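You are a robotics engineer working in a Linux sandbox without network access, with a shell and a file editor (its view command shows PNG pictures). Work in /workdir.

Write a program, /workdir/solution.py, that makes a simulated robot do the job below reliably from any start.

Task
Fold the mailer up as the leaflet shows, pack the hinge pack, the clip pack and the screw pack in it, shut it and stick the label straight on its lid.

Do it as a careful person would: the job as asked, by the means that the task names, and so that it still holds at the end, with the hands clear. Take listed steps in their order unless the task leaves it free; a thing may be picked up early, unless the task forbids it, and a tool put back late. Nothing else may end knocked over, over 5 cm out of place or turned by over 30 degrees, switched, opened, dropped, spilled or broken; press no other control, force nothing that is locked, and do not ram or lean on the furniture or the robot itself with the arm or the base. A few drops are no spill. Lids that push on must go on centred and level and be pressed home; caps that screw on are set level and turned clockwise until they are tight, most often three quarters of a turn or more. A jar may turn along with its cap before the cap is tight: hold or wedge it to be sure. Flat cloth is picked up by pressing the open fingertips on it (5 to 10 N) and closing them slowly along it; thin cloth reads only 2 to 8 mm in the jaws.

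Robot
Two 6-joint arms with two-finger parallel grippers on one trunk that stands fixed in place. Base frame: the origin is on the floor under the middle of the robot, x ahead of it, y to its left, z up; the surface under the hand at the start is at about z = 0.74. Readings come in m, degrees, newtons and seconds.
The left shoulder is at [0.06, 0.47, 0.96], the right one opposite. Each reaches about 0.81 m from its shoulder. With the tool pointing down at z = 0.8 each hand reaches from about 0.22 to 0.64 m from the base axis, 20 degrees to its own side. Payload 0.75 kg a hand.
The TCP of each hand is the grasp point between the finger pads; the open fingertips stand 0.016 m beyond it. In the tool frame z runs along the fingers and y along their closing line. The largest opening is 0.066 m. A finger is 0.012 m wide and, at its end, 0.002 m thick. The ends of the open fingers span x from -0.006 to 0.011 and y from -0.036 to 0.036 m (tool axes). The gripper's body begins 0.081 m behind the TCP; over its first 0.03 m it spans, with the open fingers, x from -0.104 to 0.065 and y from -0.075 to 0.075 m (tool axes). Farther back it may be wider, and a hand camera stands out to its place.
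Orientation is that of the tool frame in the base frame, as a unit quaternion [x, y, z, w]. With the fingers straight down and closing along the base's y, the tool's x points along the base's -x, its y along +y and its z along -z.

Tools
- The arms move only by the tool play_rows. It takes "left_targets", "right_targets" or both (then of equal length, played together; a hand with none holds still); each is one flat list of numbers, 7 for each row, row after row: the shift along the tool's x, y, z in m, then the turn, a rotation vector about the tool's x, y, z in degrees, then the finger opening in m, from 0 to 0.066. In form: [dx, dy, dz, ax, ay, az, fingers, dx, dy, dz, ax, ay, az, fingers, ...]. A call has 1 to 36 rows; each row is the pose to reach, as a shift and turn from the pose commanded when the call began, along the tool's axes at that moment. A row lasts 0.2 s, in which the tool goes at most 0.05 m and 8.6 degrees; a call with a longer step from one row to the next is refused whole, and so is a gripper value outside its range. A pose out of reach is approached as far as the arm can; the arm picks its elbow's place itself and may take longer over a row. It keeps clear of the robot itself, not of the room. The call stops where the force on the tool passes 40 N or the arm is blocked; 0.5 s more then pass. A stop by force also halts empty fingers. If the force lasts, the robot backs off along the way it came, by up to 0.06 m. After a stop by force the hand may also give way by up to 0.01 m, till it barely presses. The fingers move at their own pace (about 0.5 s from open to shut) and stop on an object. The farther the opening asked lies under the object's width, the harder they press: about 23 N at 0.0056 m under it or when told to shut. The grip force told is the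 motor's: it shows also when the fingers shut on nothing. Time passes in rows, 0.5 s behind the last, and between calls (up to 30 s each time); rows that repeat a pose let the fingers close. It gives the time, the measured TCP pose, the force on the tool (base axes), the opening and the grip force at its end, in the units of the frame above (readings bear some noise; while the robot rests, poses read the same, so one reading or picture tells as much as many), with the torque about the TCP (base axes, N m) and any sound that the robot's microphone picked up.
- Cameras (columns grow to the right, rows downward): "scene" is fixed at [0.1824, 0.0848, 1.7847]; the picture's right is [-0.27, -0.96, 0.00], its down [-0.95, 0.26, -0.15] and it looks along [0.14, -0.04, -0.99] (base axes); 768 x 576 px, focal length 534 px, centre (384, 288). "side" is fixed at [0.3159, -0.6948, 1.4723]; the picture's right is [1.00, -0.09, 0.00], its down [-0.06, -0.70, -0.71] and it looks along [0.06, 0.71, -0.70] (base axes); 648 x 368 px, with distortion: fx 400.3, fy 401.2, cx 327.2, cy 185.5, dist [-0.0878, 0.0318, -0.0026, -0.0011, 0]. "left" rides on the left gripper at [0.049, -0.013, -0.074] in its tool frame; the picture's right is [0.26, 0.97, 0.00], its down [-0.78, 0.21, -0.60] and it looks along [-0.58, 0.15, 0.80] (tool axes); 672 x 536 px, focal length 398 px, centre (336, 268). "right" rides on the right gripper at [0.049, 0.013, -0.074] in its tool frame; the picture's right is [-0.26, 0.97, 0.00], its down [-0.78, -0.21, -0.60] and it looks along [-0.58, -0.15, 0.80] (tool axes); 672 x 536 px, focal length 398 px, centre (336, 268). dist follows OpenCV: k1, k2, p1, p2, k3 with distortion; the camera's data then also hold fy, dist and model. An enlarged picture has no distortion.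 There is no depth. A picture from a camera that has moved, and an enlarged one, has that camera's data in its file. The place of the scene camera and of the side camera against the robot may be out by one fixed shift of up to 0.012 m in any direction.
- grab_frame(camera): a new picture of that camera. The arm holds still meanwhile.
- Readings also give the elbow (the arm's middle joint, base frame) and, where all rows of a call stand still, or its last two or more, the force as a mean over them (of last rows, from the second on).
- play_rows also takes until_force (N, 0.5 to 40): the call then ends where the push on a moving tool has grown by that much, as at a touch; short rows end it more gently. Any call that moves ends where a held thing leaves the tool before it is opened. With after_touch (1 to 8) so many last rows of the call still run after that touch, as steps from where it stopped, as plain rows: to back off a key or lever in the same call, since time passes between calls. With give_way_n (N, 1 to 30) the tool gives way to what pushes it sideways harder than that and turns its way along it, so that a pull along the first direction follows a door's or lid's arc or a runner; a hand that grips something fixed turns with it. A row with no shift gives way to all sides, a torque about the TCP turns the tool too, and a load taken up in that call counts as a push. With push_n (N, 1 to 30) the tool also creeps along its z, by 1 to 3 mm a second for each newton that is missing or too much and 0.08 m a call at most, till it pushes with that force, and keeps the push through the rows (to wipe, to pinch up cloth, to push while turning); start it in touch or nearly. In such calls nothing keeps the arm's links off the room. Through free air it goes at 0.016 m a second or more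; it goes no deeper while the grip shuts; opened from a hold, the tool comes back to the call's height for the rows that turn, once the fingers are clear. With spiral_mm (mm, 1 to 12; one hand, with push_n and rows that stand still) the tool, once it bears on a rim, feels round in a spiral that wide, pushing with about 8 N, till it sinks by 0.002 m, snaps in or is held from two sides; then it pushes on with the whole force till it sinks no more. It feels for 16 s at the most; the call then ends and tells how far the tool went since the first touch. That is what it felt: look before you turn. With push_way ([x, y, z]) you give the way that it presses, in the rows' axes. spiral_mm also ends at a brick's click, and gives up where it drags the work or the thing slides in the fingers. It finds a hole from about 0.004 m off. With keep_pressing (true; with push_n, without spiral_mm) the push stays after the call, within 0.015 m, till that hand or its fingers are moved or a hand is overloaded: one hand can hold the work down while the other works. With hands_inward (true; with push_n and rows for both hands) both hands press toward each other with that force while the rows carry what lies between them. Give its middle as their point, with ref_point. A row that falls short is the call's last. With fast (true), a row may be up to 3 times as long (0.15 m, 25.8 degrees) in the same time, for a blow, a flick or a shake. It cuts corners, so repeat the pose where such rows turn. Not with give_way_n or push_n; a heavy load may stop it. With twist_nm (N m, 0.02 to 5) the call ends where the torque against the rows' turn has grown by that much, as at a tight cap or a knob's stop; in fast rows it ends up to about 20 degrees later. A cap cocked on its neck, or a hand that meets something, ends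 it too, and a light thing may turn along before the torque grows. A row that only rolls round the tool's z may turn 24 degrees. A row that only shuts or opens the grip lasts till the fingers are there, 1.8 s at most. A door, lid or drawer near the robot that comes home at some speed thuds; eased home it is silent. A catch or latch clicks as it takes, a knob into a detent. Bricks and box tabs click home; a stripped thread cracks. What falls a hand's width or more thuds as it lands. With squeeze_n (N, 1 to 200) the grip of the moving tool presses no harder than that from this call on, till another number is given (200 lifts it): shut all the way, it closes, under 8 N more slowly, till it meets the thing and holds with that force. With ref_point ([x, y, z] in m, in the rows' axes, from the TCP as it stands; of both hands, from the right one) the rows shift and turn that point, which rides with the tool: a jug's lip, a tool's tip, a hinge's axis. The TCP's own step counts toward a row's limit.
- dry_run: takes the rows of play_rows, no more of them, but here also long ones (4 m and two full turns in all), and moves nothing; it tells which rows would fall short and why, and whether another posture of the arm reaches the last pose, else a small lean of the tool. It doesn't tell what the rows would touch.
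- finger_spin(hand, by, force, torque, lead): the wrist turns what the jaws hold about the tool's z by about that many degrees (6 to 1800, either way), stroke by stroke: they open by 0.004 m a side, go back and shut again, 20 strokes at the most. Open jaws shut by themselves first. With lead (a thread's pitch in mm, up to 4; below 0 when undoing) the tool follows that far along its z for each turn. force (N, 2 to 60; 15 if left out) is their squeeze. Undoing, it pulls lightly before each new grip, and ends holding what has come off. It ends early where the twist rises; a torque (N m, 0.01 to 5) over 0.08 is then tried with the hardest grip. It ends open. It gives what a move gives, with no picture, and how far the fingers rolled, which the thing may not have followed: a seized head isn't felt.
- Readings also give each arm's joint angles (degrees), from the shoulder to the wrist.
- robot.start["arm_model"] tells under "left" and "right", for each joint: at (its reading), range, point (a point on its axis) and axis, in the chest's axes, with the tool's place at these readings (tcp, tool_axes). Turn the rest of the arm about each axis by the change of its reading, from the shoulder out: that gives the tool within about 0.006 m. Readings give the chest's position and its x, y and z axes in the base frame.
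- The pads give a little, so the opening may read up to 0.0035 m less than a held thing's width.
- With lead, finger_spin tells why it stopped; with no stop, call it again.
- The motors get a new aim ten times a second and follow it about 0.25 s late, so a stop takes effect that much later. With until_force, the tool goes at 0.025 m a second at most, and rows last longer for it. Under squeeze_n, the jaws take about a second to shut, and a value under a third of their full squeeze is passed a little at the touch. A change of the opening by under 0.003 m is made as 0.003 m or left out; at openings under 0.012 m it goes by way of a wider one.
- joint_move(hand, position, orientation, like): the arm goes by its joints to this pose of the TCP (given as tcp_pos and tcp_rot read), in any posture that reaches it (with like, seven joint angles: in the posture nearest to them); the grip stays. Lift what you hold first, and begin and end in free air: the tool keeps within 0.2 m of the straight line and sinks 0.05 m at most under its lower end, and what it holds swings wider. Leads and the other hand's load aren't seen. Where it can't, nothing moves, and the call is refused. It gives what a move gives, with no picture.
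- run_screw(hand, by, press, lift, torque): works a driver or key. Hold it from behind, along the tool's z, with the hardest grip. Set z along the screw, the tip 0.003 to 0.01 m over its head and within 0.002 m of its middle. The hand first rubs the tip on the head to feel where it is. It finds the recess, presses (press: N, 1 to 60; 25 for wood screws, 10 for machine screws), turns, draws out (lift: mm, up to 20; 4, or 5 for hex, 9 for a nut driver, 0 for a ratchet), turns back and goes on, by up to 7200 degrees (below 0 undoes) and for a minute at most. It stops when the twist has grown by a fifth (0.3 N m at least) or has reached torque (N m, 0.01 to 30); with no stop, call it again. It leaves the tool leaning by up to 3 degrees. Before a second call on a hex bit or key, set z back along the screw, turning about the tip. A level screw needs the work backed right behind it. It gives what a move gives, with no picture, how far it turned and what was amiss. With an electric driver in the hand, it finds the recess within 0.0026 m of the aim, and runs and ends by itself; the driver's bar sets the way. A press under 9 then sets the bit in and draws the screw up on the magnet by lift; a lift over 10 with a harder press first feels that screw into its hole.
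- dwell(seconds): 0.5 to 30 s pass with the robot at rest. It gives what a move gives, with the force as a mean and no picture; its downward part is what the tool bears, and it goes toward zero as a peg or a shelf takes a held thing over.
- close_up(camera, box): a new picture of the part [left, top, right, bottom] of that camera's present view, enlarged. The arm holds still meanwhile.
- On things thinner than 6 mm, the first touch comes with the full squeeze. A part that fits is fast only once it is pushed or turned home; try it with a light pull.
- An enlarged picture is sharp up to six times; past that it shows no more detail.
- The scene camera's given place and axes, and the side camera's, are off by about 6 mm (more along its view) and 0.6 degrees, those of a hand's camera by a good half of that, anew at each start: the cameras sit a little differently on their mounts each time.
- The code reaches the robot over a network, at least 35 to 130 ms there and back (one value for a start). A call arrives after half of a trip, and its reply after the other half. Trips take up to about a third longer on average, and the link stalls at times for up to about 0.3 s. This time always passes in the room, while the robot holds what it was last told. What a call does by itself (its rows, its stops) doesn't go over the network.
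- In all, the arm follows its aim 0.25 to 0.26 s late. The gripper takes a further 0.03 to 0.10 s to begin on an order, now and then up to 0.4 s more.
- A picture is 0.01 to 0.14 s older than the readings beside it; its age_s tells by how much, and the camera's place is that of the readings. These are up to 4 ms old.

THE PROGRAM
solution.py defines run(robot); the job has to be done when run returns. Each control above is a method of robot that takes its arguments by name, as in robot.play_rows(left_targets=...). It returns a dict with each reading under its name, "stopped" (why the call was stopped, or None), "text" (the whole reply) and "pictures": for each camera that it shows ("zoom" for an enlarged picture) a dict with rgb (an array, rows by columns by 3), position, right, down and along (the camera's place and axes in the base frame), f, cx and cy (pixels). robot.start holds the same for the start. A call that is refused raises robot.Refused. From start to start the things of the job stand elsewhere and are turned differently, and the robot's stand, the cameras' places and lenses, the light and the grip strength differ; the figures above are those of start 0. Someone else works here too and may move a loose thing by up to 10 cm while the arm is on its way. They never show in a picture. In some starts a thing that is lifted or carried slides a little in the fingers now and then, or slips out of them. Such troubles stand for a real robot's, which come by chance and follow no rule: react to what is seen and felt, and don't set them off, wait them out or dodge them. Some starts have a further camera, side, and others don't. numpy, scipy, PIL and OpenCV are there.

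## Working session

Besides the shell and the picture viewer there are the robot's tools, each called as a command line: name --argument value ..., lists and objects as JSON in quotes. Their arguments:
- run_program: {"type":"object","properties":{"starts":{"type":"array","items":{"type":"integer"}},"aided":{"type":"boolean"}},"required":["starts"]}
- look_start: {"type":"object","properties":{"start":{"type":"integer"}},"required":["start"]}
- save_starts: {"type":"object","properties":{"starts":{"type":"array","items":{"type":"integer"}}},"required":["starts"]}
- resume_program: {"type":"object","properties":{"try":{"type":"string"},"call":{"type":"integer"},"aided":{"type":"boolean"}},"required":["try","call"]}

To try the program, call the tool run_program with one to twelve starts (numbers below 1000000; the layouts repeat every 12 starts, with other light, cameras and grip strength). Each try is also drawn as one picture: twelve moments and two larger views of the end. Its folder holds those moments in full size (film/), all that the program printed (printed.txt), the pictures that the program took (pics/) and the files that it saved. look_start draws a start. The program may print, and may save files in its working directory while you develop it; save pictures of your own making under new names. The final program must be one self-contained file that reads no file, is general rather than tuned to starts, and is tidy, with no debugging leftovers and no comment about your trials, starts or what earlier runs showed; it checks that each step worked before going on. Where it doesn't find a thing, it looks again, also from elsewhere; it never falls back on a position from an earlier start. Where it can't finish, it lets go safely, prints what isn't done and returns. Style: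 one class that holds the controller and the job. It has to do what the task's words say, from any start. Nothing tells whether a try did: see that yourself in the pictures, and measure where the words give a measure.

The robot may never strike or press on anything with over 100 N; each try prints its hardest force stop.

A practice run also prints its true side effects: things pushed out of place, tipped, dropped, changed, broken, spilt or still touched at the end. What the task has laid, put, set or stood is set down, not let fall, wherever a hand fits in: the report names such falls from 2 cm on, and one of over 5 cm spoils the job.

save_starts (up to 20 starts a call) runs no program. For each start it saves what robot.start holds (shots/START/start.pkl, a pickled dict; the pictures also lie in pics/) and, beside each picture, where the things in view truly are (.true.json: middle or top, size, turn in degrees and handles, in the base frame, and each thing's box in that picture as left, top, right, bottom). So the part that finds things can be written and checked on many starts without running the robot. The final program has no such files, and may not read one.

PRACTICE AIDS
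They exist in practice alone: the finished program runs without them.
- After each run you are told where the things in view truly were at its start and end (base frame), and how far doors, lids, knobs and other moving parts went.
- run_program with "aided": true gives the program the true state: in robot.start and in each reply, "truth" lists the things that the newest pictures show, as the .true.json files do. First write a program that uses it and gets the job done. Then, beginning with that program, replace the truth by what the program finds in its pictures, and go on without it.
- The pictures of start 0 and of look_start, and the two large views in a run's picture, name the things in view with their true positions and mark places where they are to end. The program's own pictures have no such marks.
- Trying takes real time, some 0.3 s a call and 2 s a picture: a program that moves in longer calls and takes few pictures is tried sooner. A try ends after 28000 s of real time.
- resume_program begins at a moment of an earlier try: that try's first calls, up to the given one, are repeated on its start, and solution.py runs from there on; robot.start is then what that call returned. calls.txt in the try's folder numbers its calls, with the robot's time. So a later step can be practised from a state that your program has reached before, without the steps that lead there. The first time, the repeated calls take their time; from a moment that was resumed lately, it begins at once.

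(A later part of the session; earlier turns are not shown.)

```bash
cd /workdir; cat src/a_head.py src/b_ctl.py
```

```text
"""Fold a roll-end mailer, pack three packs in it, shut it and label it."""
import re
from contextlib import suppress
from itertools import product

import cv2
import numpy as np
from scipy.ndimage import map_coordinates
from scipy.optimize import least_squares
from scipy.spatial.transform import Rotation

A = np.array
HANDS = ("left", "right")
SIDE = {"left": -1, "right": 1}     # the end of the mailer (sign of its x) that a hand serves
OTHER = {"left": "right", "right": "left"}

# Lengths are in mm and angles in degrees. The mailer's frame has its origin on the table
# under the middle of the floor, x along the long side and y towards the lid.
TABLE = 740.0
TIP = A([1.5, 0, 16])               # middle of the finger ends, in the tool frame
JOINT_MIN = A([-175, -104, 2, -175, -105, -175.0])
JOINT_MAX = A([175, 70, 178, 175, 126, 175.0])
STIFFNESS = A([43, 265, 227, 10.4, 37, 10.4])   # N m per radian
# How far out an arm may be: its joint zeros, its shoulder, the seat of its fingers and its camera's mount.
ARM_SPREAD = A([1, 0.7, 0.7, 3, 3, 4, 5, 5, 3, 2.5, 2.5, 2.5, 0.4, 0.4, 0.1, 4, 4, 4, 1, 1, 1])
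# A finger: half its width and its thickness at the end, and the slopes of its four faces.
FINGER = (4.92, 2.02, 0.09, 0.425, 0.35, 0.2)
# A hand as boxes, from its fingertips: three stretches of the shut fingers, rail, the two cameras, body.
HAND_BOXES = A([((-10, -9, -20), (8, 9, 0)), ((-20, -20, -50), (14, 20, -20)), ((-30, -36, -97), (20, 36, -50)),
                ((-35, -76, -125), (20, 76, -97)), ((30, -24, -112), (64, 24, -82)), ((-115, -22, -160), (-40, 22, -97)),
                ((-38, -32, -250), (38, 32, -125))])
HAND = np.vstack([np.stack(np.meshgrid(*(np.linspace(a, b, 2 + (b - a) // 20) for a, b in zip(*box))), -1).reshape(-1, 3)
                  for box in HAND_BOXES])
# What stands round the work place: the edge of the robot's stand and the leaflet.
ROOM = A([(180, y, 833) for y in range(-600, 600, 15)]
         + [(615 + 0.45 * z, y, TABLE + z) for y in range(-300, 300, 20) for z in range(0, 260, 20)])
# Azimuth, pitch, roll and place of the right hand for calibration; the left hand mirrors them.
SURVEY = [(230, 80, 0, 160, 140, 70), (200, 50, 0, -40, 100, 110), (110, 60, -120, 180, -20, 150),
          (160, 80, 30, 160, -60, 80), (160, 40, 150, 220, -20, 150), (220, 40, 150, 140, 20, 150),
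          (140, 50, 120, -80, 160, 110), (110, 50, 0, 40, 20, 110)]
UP = A([0, 0, 1.0])
SET = 0.6                           # the share of a fold that a crease keeps when it is held a while
# Where the middle of the mailer's floor is brought: while it is flat, for its left end, for the rest, for the label.
HOME, LEFT_WORK, RIGHT_WORK, LABEL_WORK = A([(338, -15.0), (386, -15), (380, 40), (394, 40)])
# Each pack: its strongest colour and by how much at least, its size, and its place on the mailer's floor.
PACKS = {"hinge pack": (2, 0.18, (70, 42, 17), (46, 6)), "clip pack": (1, 0.16, (70, 36, 17), (-49, 6)),
         "screw pack": (0, 0.43, (55, 36, 17), (-3, 6))}
# Where no pack may lie, as middle and half size: where the mailer is folded, and where the left hand goes low beside it.
WORK_AREAS = A([((430, 0), (140, 234)), ((385, 0), (50, 288))])
CUBE = A(list(product((-0.5, 0.5), (-0.5, 0.5), (0, 1))))
PACK_TOP = A(list(product(np.linspace(-0.5, 0.5, 6), np.linspace(-0.5, 0.5, 4), [1])))
# Points round the label with their outward normals; the height of its feeder; its place on the lid.
LABEL_RIM, LABEL_OUT = A([((side * 30, y, 0), (side, 0, 0)) for side in (-1, 1) for y in range(-39, 40, 3)]
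                         + [((x, end * 42.5, 0), (0, end, 0)) for end in (-1, 1) for x in range(-27, 28, 3)]).swapaxes(0, 1)
FEEDER_HEIGHT = 75
LABEL_PLACE = A([20, 2, 56.5])


def turn(axis, angle):
    c, s = np.cos(np.radians(angle)), np.sin(np.radians(angle))
    return A({"x": [[1, 0, 0], [0, c, -s], [0, s, c]], "y": [[c, 0, s], [0, 1, 0], [-s, 0, c]],
              "z": [[c, -s, 0], [s, c, 0], [0, 0, 1]]}[axis])


def rotation(vector):
    return Rotation.from_rotvec(vector, degrees=True).as_matrix()


def rotvec(matrix):
    return Rotation.from_matrix(matrix).as_rotvec(degrees=True)


def norm(v):
    return np.linalg.norm(v, axis=-1)


def unit(v):
    return v / (norm(v)[..., None] + 1e-9)


def wrap(angle, period=360):
    return (angle + period / 2) % period - period / 2


def chain(hand, q):
    """Joint axes, joint points, fingertip place and tool axes for six joint angles."""
    m = SIDE[hand]
    shoulder = A([60, -470.0 * m, 960])
    r0 = turn("z", m * q[0])
    r1 = r0 @ turn("y", q[1])
    r2 = r1 @ turn("y", q[2])
    r3 = r2 @ turn("z", m * q[3])
    tool = r3 @ turn("y", q[4]) @ turn("z", m * q[5])
    elbow = shoulder + r1 @ A([60, 0, 300.0])
    wrist = elbow + 300 * r2[:, 2]
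    axes = A([[0, 0, m], r0[:, 1], r0[:, 1], m * r2[:, 2], r3[:, 1], m * tool[:, 2]])
    return axes, A([shoulder, shoulder, elbow, wrist, wrist, wrist]), wrist + tool @ (TIP + [0, 0, 200]), tool


def forward(hand, q):
    return chain(hand, q)[2:]


def inverse(hand, place, tool, bent=1):
    """The joint angles that put the fingertips there, with the wrist bent down (1) or up (-1), or None."""
    m = SIDE[hand]
    w = place - tool @ (TIP + [0, 0, 200]) - [60, -470.0 * m, 960]
    upper, out = np.hypot(60, 300), np.hypot(w[0], w[1])
    c = (w @ w - upper ** 2 - 300 ** 2) / (600 * upper)
    if abs(c) > 1:
        return None
    bend, kink = np.arccos(c), np.arctan2(60, 300)
    lean = np.arctan2(out, w[2]) - np.arctan2(300 * np.sin(bend), upper + 300 * np.cos(bend))
    q0, q1, q2 = np.degrees([np.arctan2(w[1], w[0]), lean - kink, bend + kink])
    r = (turn("z", q0) @ turn("y", q1 + q2)).T @ tool
    q3, q5 = np.degrees([np.arctan2(bent * r[1, 2], bent * r[0, 2]), np.arctan2(bent * r[2, 1], -bent * r[2, 0])])
    q = A([m * q0, q1, q2, m * q3, bent * np.degrees(np.arccos(np.clip(r[2, 2], -1, 1))), m * q5])
    return q if (q >= JOINT_MIN).all() and (q <= JOINT_MAX).all() else None


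def yielding(hand, q, force):
    """Per joint: how far it yields to gravity and to the tool's push, and its friction band."""
    axes, points, tip, tool = chain(hand, q)
    shoulder, elbow, wrist = points[1:4]
    masses = [(1, 0.8, shoulder + 0.7 * (elbow - shoulder)), (2, 0.55, elbow + 0.6 * (wrist - elbow)),
              (4, 0.15, wrist + 45 * tool[:, 2]), (5, 0.59, wrist + tool @ A([-27, 0, 111]))]
    load = np.zeros(6)
    for last, mass, centre in masses:
        load[:last + 1] += (axes * np.cross(centre - points, [0, 0, -0.00981 * mass])).sum(1)[:last + 1]
    push = (axes * np.cross(tip - points, force / 1000)).sum(1)
    sag = A([0, 0.175, 0.183, 0.35, 0.22, 0]) * load
    band = A([0.27, 0.155, 0.122, 0.17, 0.17, 0.29]) + A([0, 0.091, 0.112, 0, 0, 0]) * abs(load)
    return sag - np.degrees(push / STIFFNESS), band


def pointing(azimuth, pitch, roll=0):
    """Tool axes that point at that azimuth and so far below level; at roll 0 the jaws close level."""
    return turn("z", azimuth) @ turn("y", 90 + pitch) @ turn("z", roll)


def clearance(points, place, tool, opening=0, laden=False):
    """How far a hand in this pose, with a pack in it if it is laden, stays from the nearest of these points."""
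    points = (points - place) @ tool
    wider = np.outer([1, 1, 1, 0, 0, 0, 0], [0, opening / 2, 0])
    wider[0] += laden * A([28, 0, 12])
    beyond = np.maximum(HAND_BOXES[:, 0] - wider - points[:, None], points[:, None] - HAND_BOXES[:, 1] - wider)
    return norm(beyond.clip(0)).min()


def posed(hand, place, azimuth, pitch, roll=0):
    """A place and tool axes given for the right hand, mirrored if it is the left one."""
    m = SIDE[hand]
    return A(place, float) * [m, 1, 1], pointing(90 + m * (azimuth - 90), pitch, m * roll)


# The die-cut blank: half its outline, and the slots in its floor.
HALF = [(0, -98), (6, -99.5), (10, -104), (11.5, -109), (95.5, -109), (95.5, -107.3), (119.5, -105.5),
        (145, -91.5), (145, -60.5), (140.5, -56.5), (98, -56.5), (98, -54), (104, -55.3), (153.3, -55.3),
        (153.3, -51.8), (160.5, -51.5), (212.7, -48.5), (212.7, -39), (215.7, -36.5), (215.7, -20),
        (212.7, -17.5), (212.7, 17.5), (215.7, 20), (215.7, 36.5), (212.7, 39), (212.7, 48.5), (160.5, 51.5),
        (153.3, 51.8), (153.3, 55.3), (104, 55.3), (98, 54), (98, 56.5), (140.5, 56.5), (145, 60.5), (145, 91.5),
        (119.5, 105.5), (95.5, 107.3), (95.5, 109), (87.5, 109), (87.5, 111), (99, 114), (108, 120.5),
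        (116.5, 130), (126, 143), (132.7, 155), (132.7, 190.5), (87.5, 206), (87.5, 213), (82, 213), (82, 238),
        (80.5, 246), (75.5, 253.5), (68.5, 258.5), (60, 260.5), (0, 260.5)]
OUTLINE = A(HALF + [(-x, y) for x, y in HALF[-2:0:-1]])
SLOTS = [A([(x - 2.2, y - 11), (x - 2.2, y + 11), (x + 2.2, y + 11), (x + 2.2, y - 11)])
         for x in (-91.3, 91.3) for y in (-28, 28)]


# The panels of the right half: parent, a point of the crease, the way outward from it, and the outline.
SHAPES = {
    "floor": (None, (0, 0), (0, 0), [(98, -54), (98, 54)]),
    "front": ("floor", (0, -54), (0, -1), [(0, -98), (6, -99.5), (11.5, -109), (95.5, -109), (95.5, -54)]),
    "back": ("floor", (0, 54), (0, 1), [(95.5, 54), (95.5, 109)]),
    "lid": ("back", (0, 109), (0, 1), [(87.5, 109), (87.5, 213)]),
    "tuck": ("lid", (0, 213), (0, 1), [(82, 213), (82, 238), (80.5, 246), (75.5, 253.5), (68.5, 258.5), (60, 260.5)]),
    "front ear": ("front", (95.5, 0), (1, 0), [(95.5, -107.3), (119.5, -105.5), (145, -91.5), (145, -60.5),
                                               (140.5, -56.5), (95.5, -56.5)]),
    "back ear": ("back", (95.5, 0), (1, 0), [(95.5, 56.5), (140.5, 56.5), (145, 60.5), (145, 91.5), (119.5, 105.5),
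                                             (95.5, 107.3)]),
    "wing": ("lid", (87.5, 0), (1, 0), [(87.5, 111), (99, 114), (108, 120.5), (116.5, 130), (126, 143), (132.7, 155),
                                        (132.7, 190.5), (87.5, 206)]),
    "outer": ("floor", (98, 0), (1, 0), [(98, -55), (153.3, -55.3), (153.3, 55.3), (98, 55)]),
    "top": ("outer", (153.3, 0), (1, 0), [(153.3, -51.8), (160.3, -51.5), (160.3, 51.5), (153.3, 51.8)]),
    "inner": ("top", (160.3, 0), (1, 0), [(160.3, -51.5), (212.7, -48.5), (212.7, 48.5), (160.3, 51.5)]),
}


def flat_panels():
    """Each panel's parent, hinge point, way outward and outline; side panels go by (name, side)."""
    found = {}
    for name, (parent, point, outward, outline) in SHAPES.items():
        for side in ((-1, 1) if outward[0] else (0,)):
            key, flip = ((name, side), [side, 1]) if side else (name, [1, 1])
            shape = A(outline) * flip if side else np.vstack([outline, A(outline)[::-1] * [-1, 1]])
            found[key] = (parent if parent in found else (parent, side), np.r_[A(point) * flip, 1.5], A(outward) * flip, shape)
    return found


PANELS = flat_panels()
# The cut edges of each panel, as pairs of points in the middle of the card's thickness.
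CUTS = {key: A([[(*a, 1.5), (*b, 1.5)] for a, b in zip(shape, np.roll(shape, -1, 0))
                if norm(b - a) > 4 and cv2.pointPolygonTest(OUTLINE.astype(np.float32), tuple((a + b) / 2), True) < 1.5]).reshape(-1, 2, 3)
        for key, (*_, shape) in PANELS.items()}


def dots(shape, pitch):
    """Points that cover a polygon."""
    low, high = shape.min(0), shape.max(0)
    grid = product(*(np.linspace(a, b, 2 + int((b - a) / pitch)) for a, b in zip(low, high)))
    return A([*shape, *(p for p in grid if cv2.pointPolygonTest(shape.astype(np.float32), p, True) > -1)])


DOTS = {key: dots(shape, 12) for key, (*_, shape) in PANELS.items()}
# Points round each panel: the panel's number, the place on the flat blank and the way along the rim.
RIM_PANEL, RIM, RIM_ALONG = map(A, zip(*(
    (k, [*point, 1.5], [*unit(b - a), 0]) for k, (*_, shape) in enumerate(PANELS.values())
    for a, b in zip(shape, np.roll(shape, -1, 0)) for point in np.linspace(a, b, 1 + round(norm(b - a) / 5))[1:-1])))


# How the outer wall, top and inner wall of a side may stand, from flat to locked.
SIDE_STATES = [(0, 0, 0), (0, 0, 25), (0, 20, 10), (20, 30, 10), (35, 38, 15), (50, 38, 10), (50, 42, 20), (50, 46, 40),
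               (50, 46, 65), (65, 50, 20), (65, 50, 60), (90, 90, 90)]


# How lid and tuck flap may stand once the flap is creased, from upright to shut.
LID_STATES = [{"lid": lid, "tuck": 64 if lid < 66 else 88} for lid in range(0, 91, 3)]


def side_folds(side, angles):
    return {(name, side): float(angle) for name, angle in zip(("outer", "top", "inner"), angles)}


def panels(folds):
    """Axes, shift and flat outline of each panel for these crease angles."""
    found = {}
    for key, (parent, hinge, outward, shape) in PANELS.items():
        axes, shift = found.get(parent, (np.eye(3), np.zeros(3)))[:2]
        fold = turn("y", -outward[0] * folds.get(key, 0)) if outward[0] else turn("x", outward[1] * folds.get(key, 0))
        found[key] = (axes @ fold, shift + axes @ (hinge - fold @ hinge), shape)
    return found


def spot(folds, panel, x, y, z=1.5):
    """Where a point of the flat blank comes to lie."""
    axes, shift, _ = panels(folds)[panel]
    return axes @ [x, y, z] + shift


# Strokes of the right hand that fold a panel; the left hand mirrors them. Each row: the crease's angle; the
# point that the finger touches, as on the flat blank; azimuth, pitch and roll of the hand; its opening; its push.
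PAGE = [(0, 104, 180, 9.7, 180, 36, 90, 66, 0), (10, 104.5, 179, 16, 173, 24, 72, 66, 0.8),
        (20, 105, 178, 18.5, 171, 16, 60, 66, 1.1), (50, 105, 178, 18.5, 172, 16, 35, 66, 1.1),
        (90, 105, 178, 18.5, 168, 16, 10, 66, 1.1)]
BACK = [(40, 80, 185, 3, 187, 8, 45, 0, 1), (70, 80, 185, 5, 200, 10, 30, 0, 1), (90, 80, 185, 5, 205, 15, 20, 0, 1),
        (130, 80, 185, 6, 203, 35, 0, 0, 1), (170, 80, 185, 7, 198, 55, 0, 0, 1)]
BACK_LOW = [(70, 70, 122, -3, 207, 27, 40, 0, 1.7), (95, 70, 122, -2.5, 217, 33, 40, 0, 1.7),
            (125, 70, 122, -2, 226, 36, 40, 0, 1.7), (152, 70, 122, -1.5, 226, 38, 40, 0, 1.9)]
BACK_HOLD = posed("right", (166, -4, 5), 163, 52)       # on a slant the wrist rolls till both fingers bear
FRONT = [(20, -25, -97, -14.5, 135, 76, 135, 66, 2.3), (50, -25, -92, -7, 135, 76, 135, 66, 2.3),
         (75, -25, -91, 0, 135, 76, 135, 66, 2.8), (90, -25, -92, 0, 132, 72, 126, 66, 3.2),
         (125, -25, -93, 0, 130, 64, 112, 66, 3.2), (160, -25, -94, 0, 130, 62, 106, 66, 3.4)]
EARS = {"front ear": [(0, 133, -81, -3, 178, 42, 120, 0, 0.9), (45, 133, -81, -2.5, 170, 41, 120, 0, 0.9),
                      (90, 133, -81, -2.5, 169, 40, 112, 0, 0.9), (120, 133, -81, -2.5, 175, 41, 100, 0, 0.9),
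                      (150, 133, -81, -2.5, 184, 42, 110, 0, 0.9)],
        "back ear": [(0, 133, 81, -3, 202, 47, 100, 0, 0.9), (45, 133, 81, -2.5, 188, 40, 100, 0, 0.9),
                     (90, 133, 81, -2.5, 172, 39, 80, 0, 0.9), (150, 133, 81, -2.5, 157, 39, 80, 0, 0.9)]}
WING = [(0, 121, 148, -3, 208, 22, -90, 0, 2.1), (30, 121, 148, -2.5, 200, 22, -90, 0, 2.1),
< truncated lines 269-356 >
...Job:
    # ------------------------------------------------------------------ the arms
    def __init__(self, robot):
        self.robot, self.now = robot, robot.start
        self.todo = "placing the blank"                         # the step in hand
        self.table = TABLE
        self.origin, self.yaw = A([350, 0, TABLE]), -90.0       # the mailer's frame
        self.zero = {h: np.zeros(6) for h in HANDS}             # true less read joint angles
        self.mount = {h: np.zeros(6) for h in HANDS}            # true less told place of a hand camera
        self.scene_fix = np.zeros(6)
        self.shift = {h: np.zeros(3) for h in HANDS}            # true less told place of a shoulder
        self.wrist = {h: np.zeros(6) for h in HANDS}            # true less told seat of the fingers
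        self.folds = dict.fromkeys(list(PANELS)[1:], 0.0)       # the angle of each crease
        self.seen = dict(self.folds)                            # these angles at the last look
        self.room = ROOM                                        # points on other things, in the base frame
        self.grip, self.bent = {h: 66.0 for h in HANDS}, {h: 1 for h in HANDS}
        self.sent, self.goal, self.way, self.trim, self.push = {}, {}, {}, {}, {}
        self.clicks = 0                                         # how many the microphone has picked up
        self.locked = set()                                     # sides whose tabs have clicked
        self.packs = {}                                         # each pack's foot, yaw and size as last seen
        self.laid = set()                                       # packs that a hand has set in the mailer
        self.adrift = set()                                     # hands whose command is not exactly known
        for h in HANDS:
            self.push[h] = np.zeros(3)
            self.rest(h)
        self.scene = View(robot.start["pictures"]["scene"])
        self.cast = {camera: self.colour_cast(View(robot.start["pictures"][camera])) for camera in ("scene", *HANDS)}

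    def call(self, name, **arguments):
        try:
            reply = getattr(self.robot, name)(**arguments)
        except self.robot.Refused as refusal:
            raise Trouble(str(refusal)) from None
        if "left_tcp_pos" in reply:
            self.now = reply
        self.clicks += sum(heard.count("click") for heard in re.findall("heard:.*", reply["text"]))
        return reply

    def reading(self, h):
        tool = Rotation.from_quat(self.now[h + "_tcp_rot"]).as_matrix()
        return 1000 * A(self.now[h + "_tcp_pos"]) + tool @ TIP, tool

    def joints(self, h):
        """The joint angles as read, refined by the finer reading of the tool's pose."""
        coarse = np.delete(A(self.now[h + "_joint angles"], float), 2)
        fine = inverse(h, *self.reading(h), np.copysign(1, coarse[4]))
        return fine if fine is not None and abs(fine - coarse).max() < 1 else coarse

    def opening(self, h):
        return 1000 * self.now[h + "_opening"]

    def stopped(self, h):
        """After a stop the robot commands the pose that it measured; an arm that rests on nothing has sagged since."""
        q = self.joints(h)
        self.sent[h] = forward(h, q - (self.push[h][2] > -10) * yielding(h, q, np.zeros(3))[0])
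        self.adrift.add(h)

    def rest(self, h):
        """Takes the arm's present pose as its aim."""
        self.stopped(h)
        self.goal[h], self.way[h], self.trim[h], self.push[h] = self.joints(h), np.zeros(6), np.zeros(6), np.zeros(3)

    def anchor(self, h):
        """Rows are relative; in free air, this gives the hand the command that it is thought to have."""
        place, tool = self.sent[h]
        self.call("joint_move", hand=h, position=((place - tool @ TIP) / 1000).tolist(),
                  orientation=Rotation.from_matrix(tool).as_quat().tolist(), like=np.insert(self.goal[h], 2, 0).tolist())
        self.adrift.discard(h)

    def rebend(self, h, bent):
        """Bends a wrist down (1) or up (-1), high over its own side of the table."""
        if self.bent[h] != bent:
            place = self.local([440, -330 * SIDE[h], self.table + 220])
            tools = {1: pointing(25 * SIDE[h] - self.yaw, 78), -1: pointing(10 * SIDE[h] - self.yaw, 28, 90 * SIDE[h])}
            self.fly(**{h: (place, tools[-bent])})
            self.bent[h] = bent
            q = self.goal[h] = self.solve(h, place, tools[bent])
            self.sent[h] = forward(h, q - yielding(h, q, np.zeros(3))[0])
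            self.anchor(h)

    def world(self, place):
        return self.origin + A(place, float) @ turn("z", self.yaw).T

    def local(self, place):
        return (A(place, float) - self.origin) @ turn("z", self.yaw)

    def true_pose(self, h, q):
        place, tool = forward(h, q + self.zero[h])
        return place + self.shift[h] + tool @ self.wrist[h][:3], tool @ rotation(self.wrist[h][3:])

    def pose_at(self, h, q):
        place, tool = self.true_pose(h, q)
        return self.local(place), turn("z", -self.yaw) @ tool

    def pose(self, h):
        """Where the fingertips truly are, in the mailer's frame."""
        return self.pose_at(h, self.joints(h))

    def aim(self, h):
        return self.pose_at(h, self.goal[h])

    def lag(self, h):
        return self.pose(h)[0] - self.aim(h)[0]

    def solve(self, h, place, tool):
        tool = turn("z", self.yaw) @ tool @ rotation(-self.wrist[h][3:])
        q = inverse(h, self.world(place) - self.shift[h] - tool @ self.wrist[h][:3], tool, self.bent[h])
        return None if q is None else q - self.zero[h]

    def reach(self, h, place, tool):
        """Joint angles for a pose; at the end of the arm's reach the tool leans a little, away from the shoulder."""
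        lean = unit(np.cross(tool[:, 2], place - self.local([60, -470 * SIDE[h], 960])))
        for angle in np.arange(0, 12, 0.5):
            q = self.solve(h, place, rotation(angle * lean) @ tool)
            if q is not None:
                return q
        raise Trouble(f"the {h} hand cannot reach {np.round(self.world(place))}")

    def easy(self, h, place, tool):
        """Whether a pose lies well within reach, with the wrist bent enough to be steered."""
        q = self.solve(h, place, tool)
        return q is not None and q[2] > 34 and abs(q[4]) > 24

    def path(self, h, stops, step=30, swing=6.5):
        """Rows (joints, opening, push) through stops of (place, tool axes, opening, push); None keeps one."""
        rows = []
        last = [*self.aim(h), self.grip[h], self.push[h]]
        for stop in stops:
            stop = list(stop) + [None] * 4
            new = [a if b is None else A(b, float) for a, b in zip(last, stop)]
            spin = rotvec(last[1].T @ new[1])
            n = int(np.ceil(max(1, norm(new[0] - last[0]) / step, norm(spin) / swing, norm(new[3] - last[3]) / 4) - 1e-3))
            for u in np.arange(1, n + 1) / n:
                q = self.reach(h, last[0] + u * (new[0] - last[0]), last[1] @ rotation(u * spin))
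                rows.append((q, float(new[2]), last[3] + u * (new[3] - last[3])))
            last = new
        return rows

    @staticmethod
    def sweep(h, q0, q1):
        """Joint angles, row by row, of a quick move through free air."""
        places, tools = zip(*(forward(h, q) for q in np.linspace(q0, q1, 11)))
        pace = max(norm(np.diff(places, axis=0)).max() / 72,
                   max(norm(rotvec(a.T @ b)) for a, b in zip(tools, tools[1:])) / 17)
        n = int(np.ceil(10 * pace)) + 1
        return [q0 + u * (q1 - q0) for u in (np.r_[0.5, np.arange(1.5, n - 1), n - 1] / (n - 1) if n > 1 else [1])]

    def obstacles(self, h, but=None):
        """Points on all that a hand has to keep clear of, but for the pack of that name."""
        card = np.vstack([DOTS[key] @ axes[:, :2].T + shift + 1.5 * axes[:, 2]
                          for key, (axes, shift, _) in panels(self.folds).items()])
        place, tool = self.aim(OTHER[h])
        return np.vstack([card[card[:, 2] > 6], place + HAND @ tool.T, self.local(self.room)]
                         + [self.local(self.pack_top(name)) for name in self.packs if name != but])

    def route(self, h, place, tool, grip=None, load=None):
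        """Rows that take the arm by its joints to a pose, with a detour where the direct way is not clear."""
        grip = self.grip[h] if grip is None else grip
        start, goal, points = self.goal[h], self.reach(h, place, tool), self.obstacles(h, load)
        width = max(grip, self.grip[h], self.opening(h))

        def near(q):
            place, tool = self.pose_at(h, q)
            ways = [(0, 0, 70), (0, -50, 90), (90 * SIDE[h], -30, 60), -90 * tool[:, 2], (0, -40, 170), (120 * SIDE[h], -60, 150)]
            ways = [(0, 0, 30), (70 * SIDE[h], 0, 10), (90 * SIDE[h], -60, 20), (0, -70, 20), *ways[:2]] if load else ways
            return [q] + [v for v in (self.solve(h, place + way, tool) for way in ways) if v is not None]

        def risk(q0, q1):
            count = 2 + int(abs(q1 - q0).max() / 3)
            poses = [self.pose_at(h, q) for q in np.linspace(q0, q1, count)[1:-1]]
            return sum(max(0, 22 - min(clearance(points, *pose, width, bool(load)), pose[0][2] + 5)) ** 2 / 20
                       for pose in poses) + abs(q1 - q0).max() / 30

        legs = [(start, goal)]
        if risk(start, goal) > abs(goal - start).max() / 30 + 3:
            outs, ins = ([(risk(q, v), v) for v in near(q)] for q in (start, goal))
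            (_, out), (_, into) = min(product(outs, ins), key=lambda p: p[0][0] + p[1][0] + risk(p[0][1], p[1][1]))
            legs = [(a, b) for a, b in ((start, out), (out, into), (into, goal)) if a is not b]
        rows = [q for a, b in legs for q in [*self.sweep(h, a, b), b]][:-1]
        return [(q, grip, np.zeros(3)) for q in rows]

    def play(self, plans, ways=None, resume=6, **options):
        """Plays rows for one hand or both, with each joint's sag and friction made up for."""
        count = max(map(len, plans.values()))
        for first in range(0, count, 36):
            targets = {}
            for h, plan in plans.items():
                origin, axes = self.sent[h]
                origin, targets[h + "_targets"] = origin - axes @ TIP, []
                for k in range(first, min(first + 36, count)):
                    q, self.grip[h], self.push[h] = plan[min(k, len(plan) - 1)]
                    self.way[h] = ways[h] if ways else np.clip(self.way[h] + (q - self.goal[h]) / 0.1, -1, 1)
                    self.goal[h] = q
                    sag, band = yielding(h, q, turn("z", self.yaw) @ self.push[h])
                    place, tool = self.sent[h] = forward(h, q - sag + band * self.way[h] + self.trim[h])
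                    shift = (place - tool @ TIP - origin) @ axes / 1000
                    targets[h + "_targets"] += [*map(float, shift), *map(float, rotvec(axes.T @ tool)),
                                                float(np.clip(self.grip[h] / 1000, 0, 0.066))]
            reply = self.call("play_rows", **targets, **options)
            if "held thing" in (reply["stopped"] or "") and resume:
                # Card that yields between the fingers is taken for a thing that slips: go on from there.
                done = first + int(re.search(r"row (\d+)", reply["stopped"])[1]) - 1
                for h in HANDS:
                    self.stopped(h)
                rest = {h: plans.get(h, [])[done:] or [(self.goal[h], self.grip[h], self.push[h])] for h in HANDS}
                return self.play(rest, resume=resume - 1, **options)
            astray = any(norm(self.lag(h)) > 35 + 5 * norm(self.push[h][:2]) for h in plans)
            if reply["stopped"] or "out of reach" in reply["text"] or astray:
                for h in HANDS if reply["stopped"] else plans:
                    self.rest(h)
                raise Trouble(reply["stopped"] or "a hand fell short of its way")

    def go(self, h, *stops, step=30, swing=6.5, **options):
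        """Takes a hand through stops. If the other holds the mailer down, it takes up the sideways push."""
        plans, other = {h: self.path(h, stops, step, swing)}, OTHER[h]
        if self.push[other][2] < -10:
            plans[other] = [(self.goal[other], self.grip[other], self.push[other] + 0.8 * (self.push[h] - push) * [1, 1, 0])
                            for *_, push in plans[h]]
        self.play(plans, **options)

    def fly(self, **poses):
        """Takes hands through free air to (place, tool axes[, opening])."""
        for h in poses:
            self.trim[h] = np.zeros(6)
        self.play({h: self.route(h, *pose) for h, pose in poses.items()}, fast=True)
        for h in self.adrift & set(poses):
            self.anchor(h)

    def settle(self, *hands, within=0.8):
        """Trims the command of hands in free air till they stand where they should."""
        for most in (16, 13, 10, 8):
            plans, ways = {}, {}
            for h in (h for h in hands if norm(self.lag(h)) > within):
                if norm(self.lag(h)) > most:
                    raise Trouble(f"something is in the {h} hand's way")
                error = self.goal[h] - self.joints(h)
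                error *= abs(error) > [0.04, 0.04, 0.05, 0.1, 0.1, 0.3]
                back = (error != 0) & (error * self.way[h] <= 0)
                self.trim[h] = self.trim[h] + np.clip(np.where(back, 0.5, 1) * error, -1, 1)
                plans[h], ways[h] = [(self.goal[h], self.grip[h], self.push[h])], np.where(back, np.sign(error), self.way[h])
            if not plans:
                break
            self.play(plans, ways)

    def park(self, *hands):
        """Takes hands up and aside, out of the scene camera's way."""
        for h in hands:
            self.rebend(h, 1)
        poses = {h: (self.local([300, -400 * SIDE[h], self.table + 230]), pointing(55 * SIDE[h] - self.yaw, 75)) for h in hands}
        if self.adrift or any(norm(self.aim(h)[0] - place) > 1 for h, (place, _) in poses.items()):
            self.fly(**poses)

    def venture(self, step):
        """Does a step; if it meets with trouble, says so and draws the hands back."""
        try:
            step()
        except Trouble as trouble:
            print(f"Trouble with {self.todo}: {trouble}")
            self.let_go()

    def let_go(self):
        """Takes all pushes off and draws the hands back from the work, the one that holds it down last."""
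        for h in sorted(HANDS, key=lambda h: -self.push[h][2]):
            place, tool = self.aim(h)
            ways = (-65 * tool[:, 2] + 10 * UP, 65 * UP, 30 * UP) if place[2] < 170 else ()
            for way in ways:
                try:
                    self.go(h, (None, None, None, 0 * UP), (None, None, min(66, self.opening(h) + 10)), (None,),
                            (place + way,), step=12)
                    break
                except Trouble:
                    place = self.aim(h)[0]
```

```bash
cd /workdir; sed -n 266,356p src/a_head.py; cat src/d_place.py
```

```text
        "back ear": [(0, 133, 81, -3, 202, 47, 100, 0, 0.9), (45, 133, 81, -2.5, 188, 40, 100, 0, 0.9),
                     (90, 133, 81, -2.5, 172, 39, 80, 0, 0.9), (150, 133, 81, -2.5, 157, 39, 80, 0, 0.9)]}
WING = [(0, 121, 148, -3, 208, 22, -90, 0, 2.1), (30, 121, 148, -2.5, 200, 22, -90, 0, 2.1),
        (90, 121, 148, -2.5, 180, 22, -90, 0, 1.8), (145, 121, 149, -2.5, 160, 22, -90, 0, 1.5),
        (170, 121, 150, -2.5, 149, 22, -90, 0, 1.4)]
NUDGE = {"back": BACK_LOW, "front": [(0, 76, -100, -3, 90, 75, 0, 0, 0.6)]}
# A side is pushed just beyond its inner crease, so that the two creases below take the fold.
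OUTER = [(0, 197, -12, 1, 192, 36, -90, 66, 0), (35, 170, -12, 0, 192, 36, -90, 66, 1.1), (90, 170, -12, -0.5, 192, 36, -90, 66, 1.7)]
TOP = [(0, 170, -12, -0.5, 192, 36, -90, 66, 2.5), (15, 170, -12, -0.5, 192, 36, -90, 66, 4.2), (90, 170, -12, -1.5, 192, 40, -90, 66, 4.2)]
# Strokes that roll a side, in the plane across its creases. Each row: x and z of the upper finger; pitch and opening of
# the hand; the push along x and z. ROLL is led into by ROLL_HIGH, or by ROLL_LOW if the inner wall has been turned over before.
ROLL_HIGH = [(152, 100, 69, 46, 0, 0), (140, 67, 69, 46, 0, 0), (128, 67, 69, 46, -0.5, 0), (105, 72, 69, 46, -1.2, -0.3),
             (80, 69, 69, 46, -1.2, -0.8)]
ROLL_LOW = [(100, 120, 69, 66, 0, 0), (78, 64, 69, 66, 0, 0), (60, 65, 69, 66, -1.5, 0), (44, 68, 69, 66, -2.5, 0)]
ROLL = [(56, 65, 69, 46, -2.5, -1), (63, 57, 76, 37, -2.5, -2.5), (69, 51, 82, 30, -2.5, -4),
        (70, 44, 86, 29, -2, -4), (70, 30, 88, 29, -1.5, -4), (70, 12, 89, 29, -0.5, -4), (71, 12, 89, 28, 0, 0)]
PINCH = [(x, 12, 89, opening, 0, 0) for x, opening in ((78, 21), (83, 16), (87, 12), (89, 9), (89, 6))]
# The stroke that shuts the lid, with the far finger on the lid and the near one on the tuck flap. Each row: the
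# lid's angle; y of the far finger, as on the flat blank; pitch and opening of the hand; the push along y and z.
TIP_LID = [(-7, 198, 97, 66, 0, 0), (15, 198, 97, 66, -1.3, -0.4), (40, 198, 97, 66, -1, -1.2), (60, 198, 95, 66, -0.7, -2),
           (78, 198, 90, 66, -0.3, -2.5)]
STRADDLE = [(60, 198, 95, 66, -0.3, -0.6), (38, 200, 99, 66, 0, 0), (32, 184, 103, 66, 0, 0), (46, 176, 102, 66, -0.2, -0.3)]
PRESS_LID = [(74, 176, 66, 41, 0.3, -6), (79, 176, 80, 41, 0, -7), (82, 176, 82, 58, 0, -5), (90, 176, 82, 58, 0, -14)]


def blank_edges():
    """Points on the blank's plain edges, their outward normals, and which of them belong to slots."""
    points, normals, slot = [], [], []
    for k, polygon in enumerate([OUTLINE] + SLOTS):
        for a, b in zip(polygon, np.roll(polygon, -1, 0)):
            length, (x, y) = norm(b - a), abs(a + b) / 2
            if length < 8 or x > 214 or (97 < x < 146 and 53 < y < 58):
                continue
            t = (b - a) / length
            for u in np.linspace(2, length - 2, max(2, int(length / 4))):
                points.append([*(a + t * u), 3])
                normals.append([t[1], -t[0], 0])
                slot.append(k > 0)
    return A(points), A(normals), A(slot)


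EDGE, EDGE_OUT, EDGE_SLOT = blank_edges()


class View:
    """A picture with its pinhole camera: axes (right, down, along as columns) and place."""

    def __init__(self, picture, cast=1):
        self.rgb, self.hand, self.cast = picture["rgb"], None, cast
        self.f, self.centre = picture["f"], A([picture["cx"], picture["cy"]])
        u, _, v = np.linalg.svd(np.c_[picture["right"], picture["down"], picture["along"]])
        self.axes, self.place = u @ v, 1000 * A(picture["position"], float)
        self.soft = cv2.GaussianBlur(self.rgb.astype(np.float32), (0, 0), 0.7) / cast

    def pixel(self, points):
        q = (points - self.place) @ self.axes
        return self.centre + self.f * q[..., :2] / np.maximum(q[..., 2:], 1.0)

    def point(self, pixels, height):
        """Where the rays through these pixels meet a level plane."""
        ray = np.concatenate([(pixels - self.centre) / self.f, np.ones_like(pixels[..., :1])], -1) @ self.axes.T
        return self.place + ray * (height - self.place[2]) / ray[..., 2:]

    def holds(self, pixels, margin=4):
        return ((pixels > margin) & (pixels < A(self.rgb.shape[1::-1]) - margin)).all(-1)

    def edges(self, image, points, along, outward, reach, hidden=None, ridge=False):
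        """Seeks the sharpest fall of `image` across each edge point, or its ridge, within `reach` pixels.

        Gives the pixels found, the edge normals in the picture and the size of the fall."""
        at = self.pixel(points)
        t = self.pixel(points + along) - at
        n = np.c_[t[:, 1], -t[:, 0]] / (norm(t)[:, None] + 1e-9)
        n *= np.sign(((self.pixel(points + outward) - at) * n).sum(1))[:, None]
        steps = np.arange(-reach - 2, reach + 2.01, 0.5)
        where = (at[:, None] + n[:, None] * steps[:, None] - 0.5).transpose(2, 0, 1)[::-1]
        value = map_coordinates(image, where, order=1, mode="nearest")
        fall, steps = value[:, 2:-2] if ridge else value[:, :-4] - value[:, 4:], steps[2:-2]
        if hidden is not None:
            fall *= map_coordinates(hidden, where, order=0, mode="nearest")[:, 2:-2] == 0
        j = np.argmax(fall[:, 1:-1] * (1 - 0.3 * (steps[1:-1] / (reach + 1)) ** 2), 1) + 1
        before, peak, after = (fall[np.arange(len(j)), j + k] for k in (-1, 0, 1))
        shift = steps[j] + 0.5 * np.clip((before - after) / (2 * (before - 2 * peak + after) - 1e-9), -1, 1)
        return at + n * shift[:, None], n, peak * (self.holds(at) & (abs(shift) < reach))


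class Trouble(Exception):
    """A step could not be done."""



    # ------------------------------------------------------------------ placing the blank
    def press(self, force, inward=0, height=30, **poses):
        """Comes down on (place, tool axes[, opening]) and keeps pressing there."""
        self.fly(**{h: (p[0] + height * UP, p[1], p[2] if len(p) > 2 else 0) for h, p in poses.items()})
        self.play({h: self.path(h, [(p[0] + [0, 0, 8],)], 13) for h, p in poses.items()})
        self.settle(*poses)
        self.play({h: self.path(h, [(p[0],), (None, None, None, inward - force * UP)]) for h, p in poses.items()})
        for _ in range(3):
            sunk = {h: self.lag(h)[2] for h in poses if self.lag(h)[2] < -2.5}
            if not sunk:
                return
            if any(self.pose(h)[0][2] < poses[h][0][2] - 12 for h in sunk):
                break
            self.play({h: self.path(h, [(self.aim(h)[0] + [0, 0, depth],)]) for h, depth in sunk.items()})
        raise Trouble("a hand finds nothing to press on")

    def release(self, *hands, up=30):
        """Takes the push off, parts the fingers, which may have caught the card, and lifts the hands."""
        self.play({h: self.path(h, [(None, None, None, 0 * UP), (None, None, max(10, self.grip[h])), (None,),
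                                    (self.aim(h)[0] + up * UP,)], 15) for h in hands})

    def fingertip_for(self, h, track):
        """The steepest tool axes with which a hand can follow these places over the table, or None."""
        if self.world(track)[:, 0].min() < 270:
            return None
        tools = (pointing(55 * SIDE[h] - self.yaw, pitch, 30 * SIDE[h]) for pitch in (85, 72, 60))
        return next((tool for tool in tools if all(self.easy(h, place, tool) for place in track)), None)

    def plan_drag(self):
        """Tracks and tool axes for two fingertips that drag the flat blank a stretch towards its home."""
        middle, rest = A([0, 62, 0.0]), wrap(-90 - self.yaw)
        spots = A([(x, y, 3) for x in range(-200, 201, 20) for y in range(-90, 241, 20)
                   if cv2.pointPolygonTest(OUTLINE.astype(np.float32), (x, y), True) > 16])
        for most, farthest in ((65, 150), (45, 150), (30, 100), (15, 80), (0, 50)):
            angle = np.clip(rest, -most, most)
            goal = [*HOME, 0] + turn("z", -90) @ middle - [55 * min(1, abs(rest - angle) / 20), 0, -self.table]
            shift = self.local(goal) - middle
            shift *= min(1, farthest / (norm(shift) + 1e-6))
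            tracks = np.stack([middle + u * shift + (spots - middle) @ turn("z", u * angle).T for u in np.linspace(0, 1, 5)], 1)
            options = [[(track, tool) for track in tracks for tool in [self.fingertip_for(h, track)] if tool is not None]
                       for h in HANDS]
            pairs = sorted(product(*options), key=lambda pair: (
                abs(norm(pair[0][0][0] - pair[1][0][0]) - 240) + 0.5 * norm(pair[0][0][0] + pair[1][0][0] - 2 * middle)
                + 400 * (pair[0][1][2, 2] + pair[1][1][2, 2])))
            for (left, left_tool), (right, right_tool) in pairs:
                if (self.world(left) - self.world(right))[:, 1].min() > 110 and all(
                        clearance(a + HAND @ left_tool.T, b, right_tool) > 32 for a, b in zip(left, right)):
                    return {"left": (left, left_tool), "right": (right, right_tool)}
        raise Trouble("the blank is out of reach")

    def drag(self, tracks, force=12):
        """Presses fingertips on the card and slides it along their tracks."""
        self.press(force, **{h: (track[0], tool) for h, (track, tool) in tracks.items()})
        count = int(max(norm(np.diff(track, axis=0)).max() for track, _ in tracks.values()) / 10) + 1
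        plans = {}
        for h, (track, _) in tracks.items():
            track = track - track[0] + self.aim(h)[0]
            places = np.vstack([np.linspace(a, b, count + 1)[1:] for a, b in zip(track, track[1:])])
            ways = np.repeat(np.diff(track, axis=0), count, 0)
            pushes = 0.3 * force * ways / (norm(ways)[:, None] + 2) - [0, 0, force]
            plans[h] = self.path(h, [(place, None, None, push) for place, push in zip(places, pushes)])
        self.play(plans)
        for _ in range(3):
            lags = {h: self.lag(h) * [1, 1, 0] for h in tracks if norm(self.lag(h)[:2]) > 3}
            more = {h: min(force / 7, 0.8 * norm(lag) / self.give(h, unit(lag))) * unit(lag) for h, lag in lags.items()}
            if more:
                self.play({h: self.path(h, [(None, None, None, self.push[h] - more[h]), (None,)]) for h in more})
        self.release(*tracks)

    def end_spot(self, h):
        """Where, and with what tool axes, shut fingers can press on their own end of the mailer.

        On a rolled wall the fingers stand side by side: one under the other would dig into its top."""
        if self.folds["inner", SIDE[h]] > 80:
            return posed(h, (86, -28, 61), 180, 28)
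        return self.floor_spot(h)

    def floor_spot(self, h):
        flat = max(self.folds[name, SIDE[h]] for name in ("outer", *EARS)) < 30
        place, tool = posed(h, (80 if flat else 45, -14, 3), 180, 78, -90)
        return place, turn("x", 6) @ tool

    def hold_end(self, h):
        """Holds the mailer down at the hand's own end: by its floor, astride a rolled wall where there is room.

        Once it is packed, it is held by that wall's top."""
        if self.folds["inner", SIDE[h]] <= 80 or abs(self.origin[1]) > 70:
            self.press(18, **{h: self.floor_spot(h)})
        elif any(map(self.in_mailer, self.packs)):
            self.press(16, inward=[-1.3 * SIDE[h], 0, 0], **{h: (*self.end_spot(h), 30)})
        else:
            place, tool = posed(h, (103, -14, 3), 180, 90, -90)
            self.press(20, height=75, **{h: (place, turn("x", 6) @ tool, 60)})

    def bring(self, goal):
        """Slides the mailer till it lies square at that place; it takes two hands to turn it or once it is packed."""
        for _ in range(4):
            shift, angle = self.local([*goal, self.table]), wrap(-90 - self.yaw)
            if norm(shift) < 14 and abs(angle) < 5.5:
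                return
            if abs(angle) > 4 or any(map(self.in_mailer, self.packs)):
                spots, angle = {h: self.end_spot(h) for h in HANDS}, np.clip(angle, -25, 25)
            else:
                h = "left" if self.origin[1] + goal[1] > 30 else "right"
                spots, angle = {h: posed(h, (15, -12, 3), 150, 84, -120)}, 0
            self.drag({h: (A([u * shift + turn("z", u * angle) @ place for u in (0, 0.5, 1)]),
                           turn("z", angle) @ tool) for h, (place, tool) in spots.items()})
            carried = {name: self.local(self.packs[name][0]) for name in self.packs if self.in_mailer(name)}
            self.origin, self.yaw = self.world(shift), self.yaw + angle
            self.packs.update({name: (self.world(foot), self.packs[name][1] + angle, self.packs[name][2]) for name, foot in carried.items()})
            self.look()

    def at_home(self):
        return norm(self.origin[:2] - HOME) < 9 and abs(wrap(self.yaw + 90)) < 3

    def get_ready(self):
        """Calibrates hands and cameras on the flat blank and brings it before the robot, lid away."""
        self.find_blank()
        for _ in range(5):
            before, at_home = self.world(OUTLINE @ np.eye(2, 3)), self.at_home()
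            views = self.survey()
            view = self.find_blank()
            if norm(self.world(OUTLINE @ np.eye(2, 3)) - before).max() > 3:
                continue
            good = self.calibrate(views)
            self.fix_scene(view)
            if good and at_home:
                return
            for _ in range(10):
                if self.at_home():
                    break
                self.venture(lambda: self.drag(self.plan_drag()))
                self.find_blank()
        raise Trouble("the blank could not be placed and measured")
```

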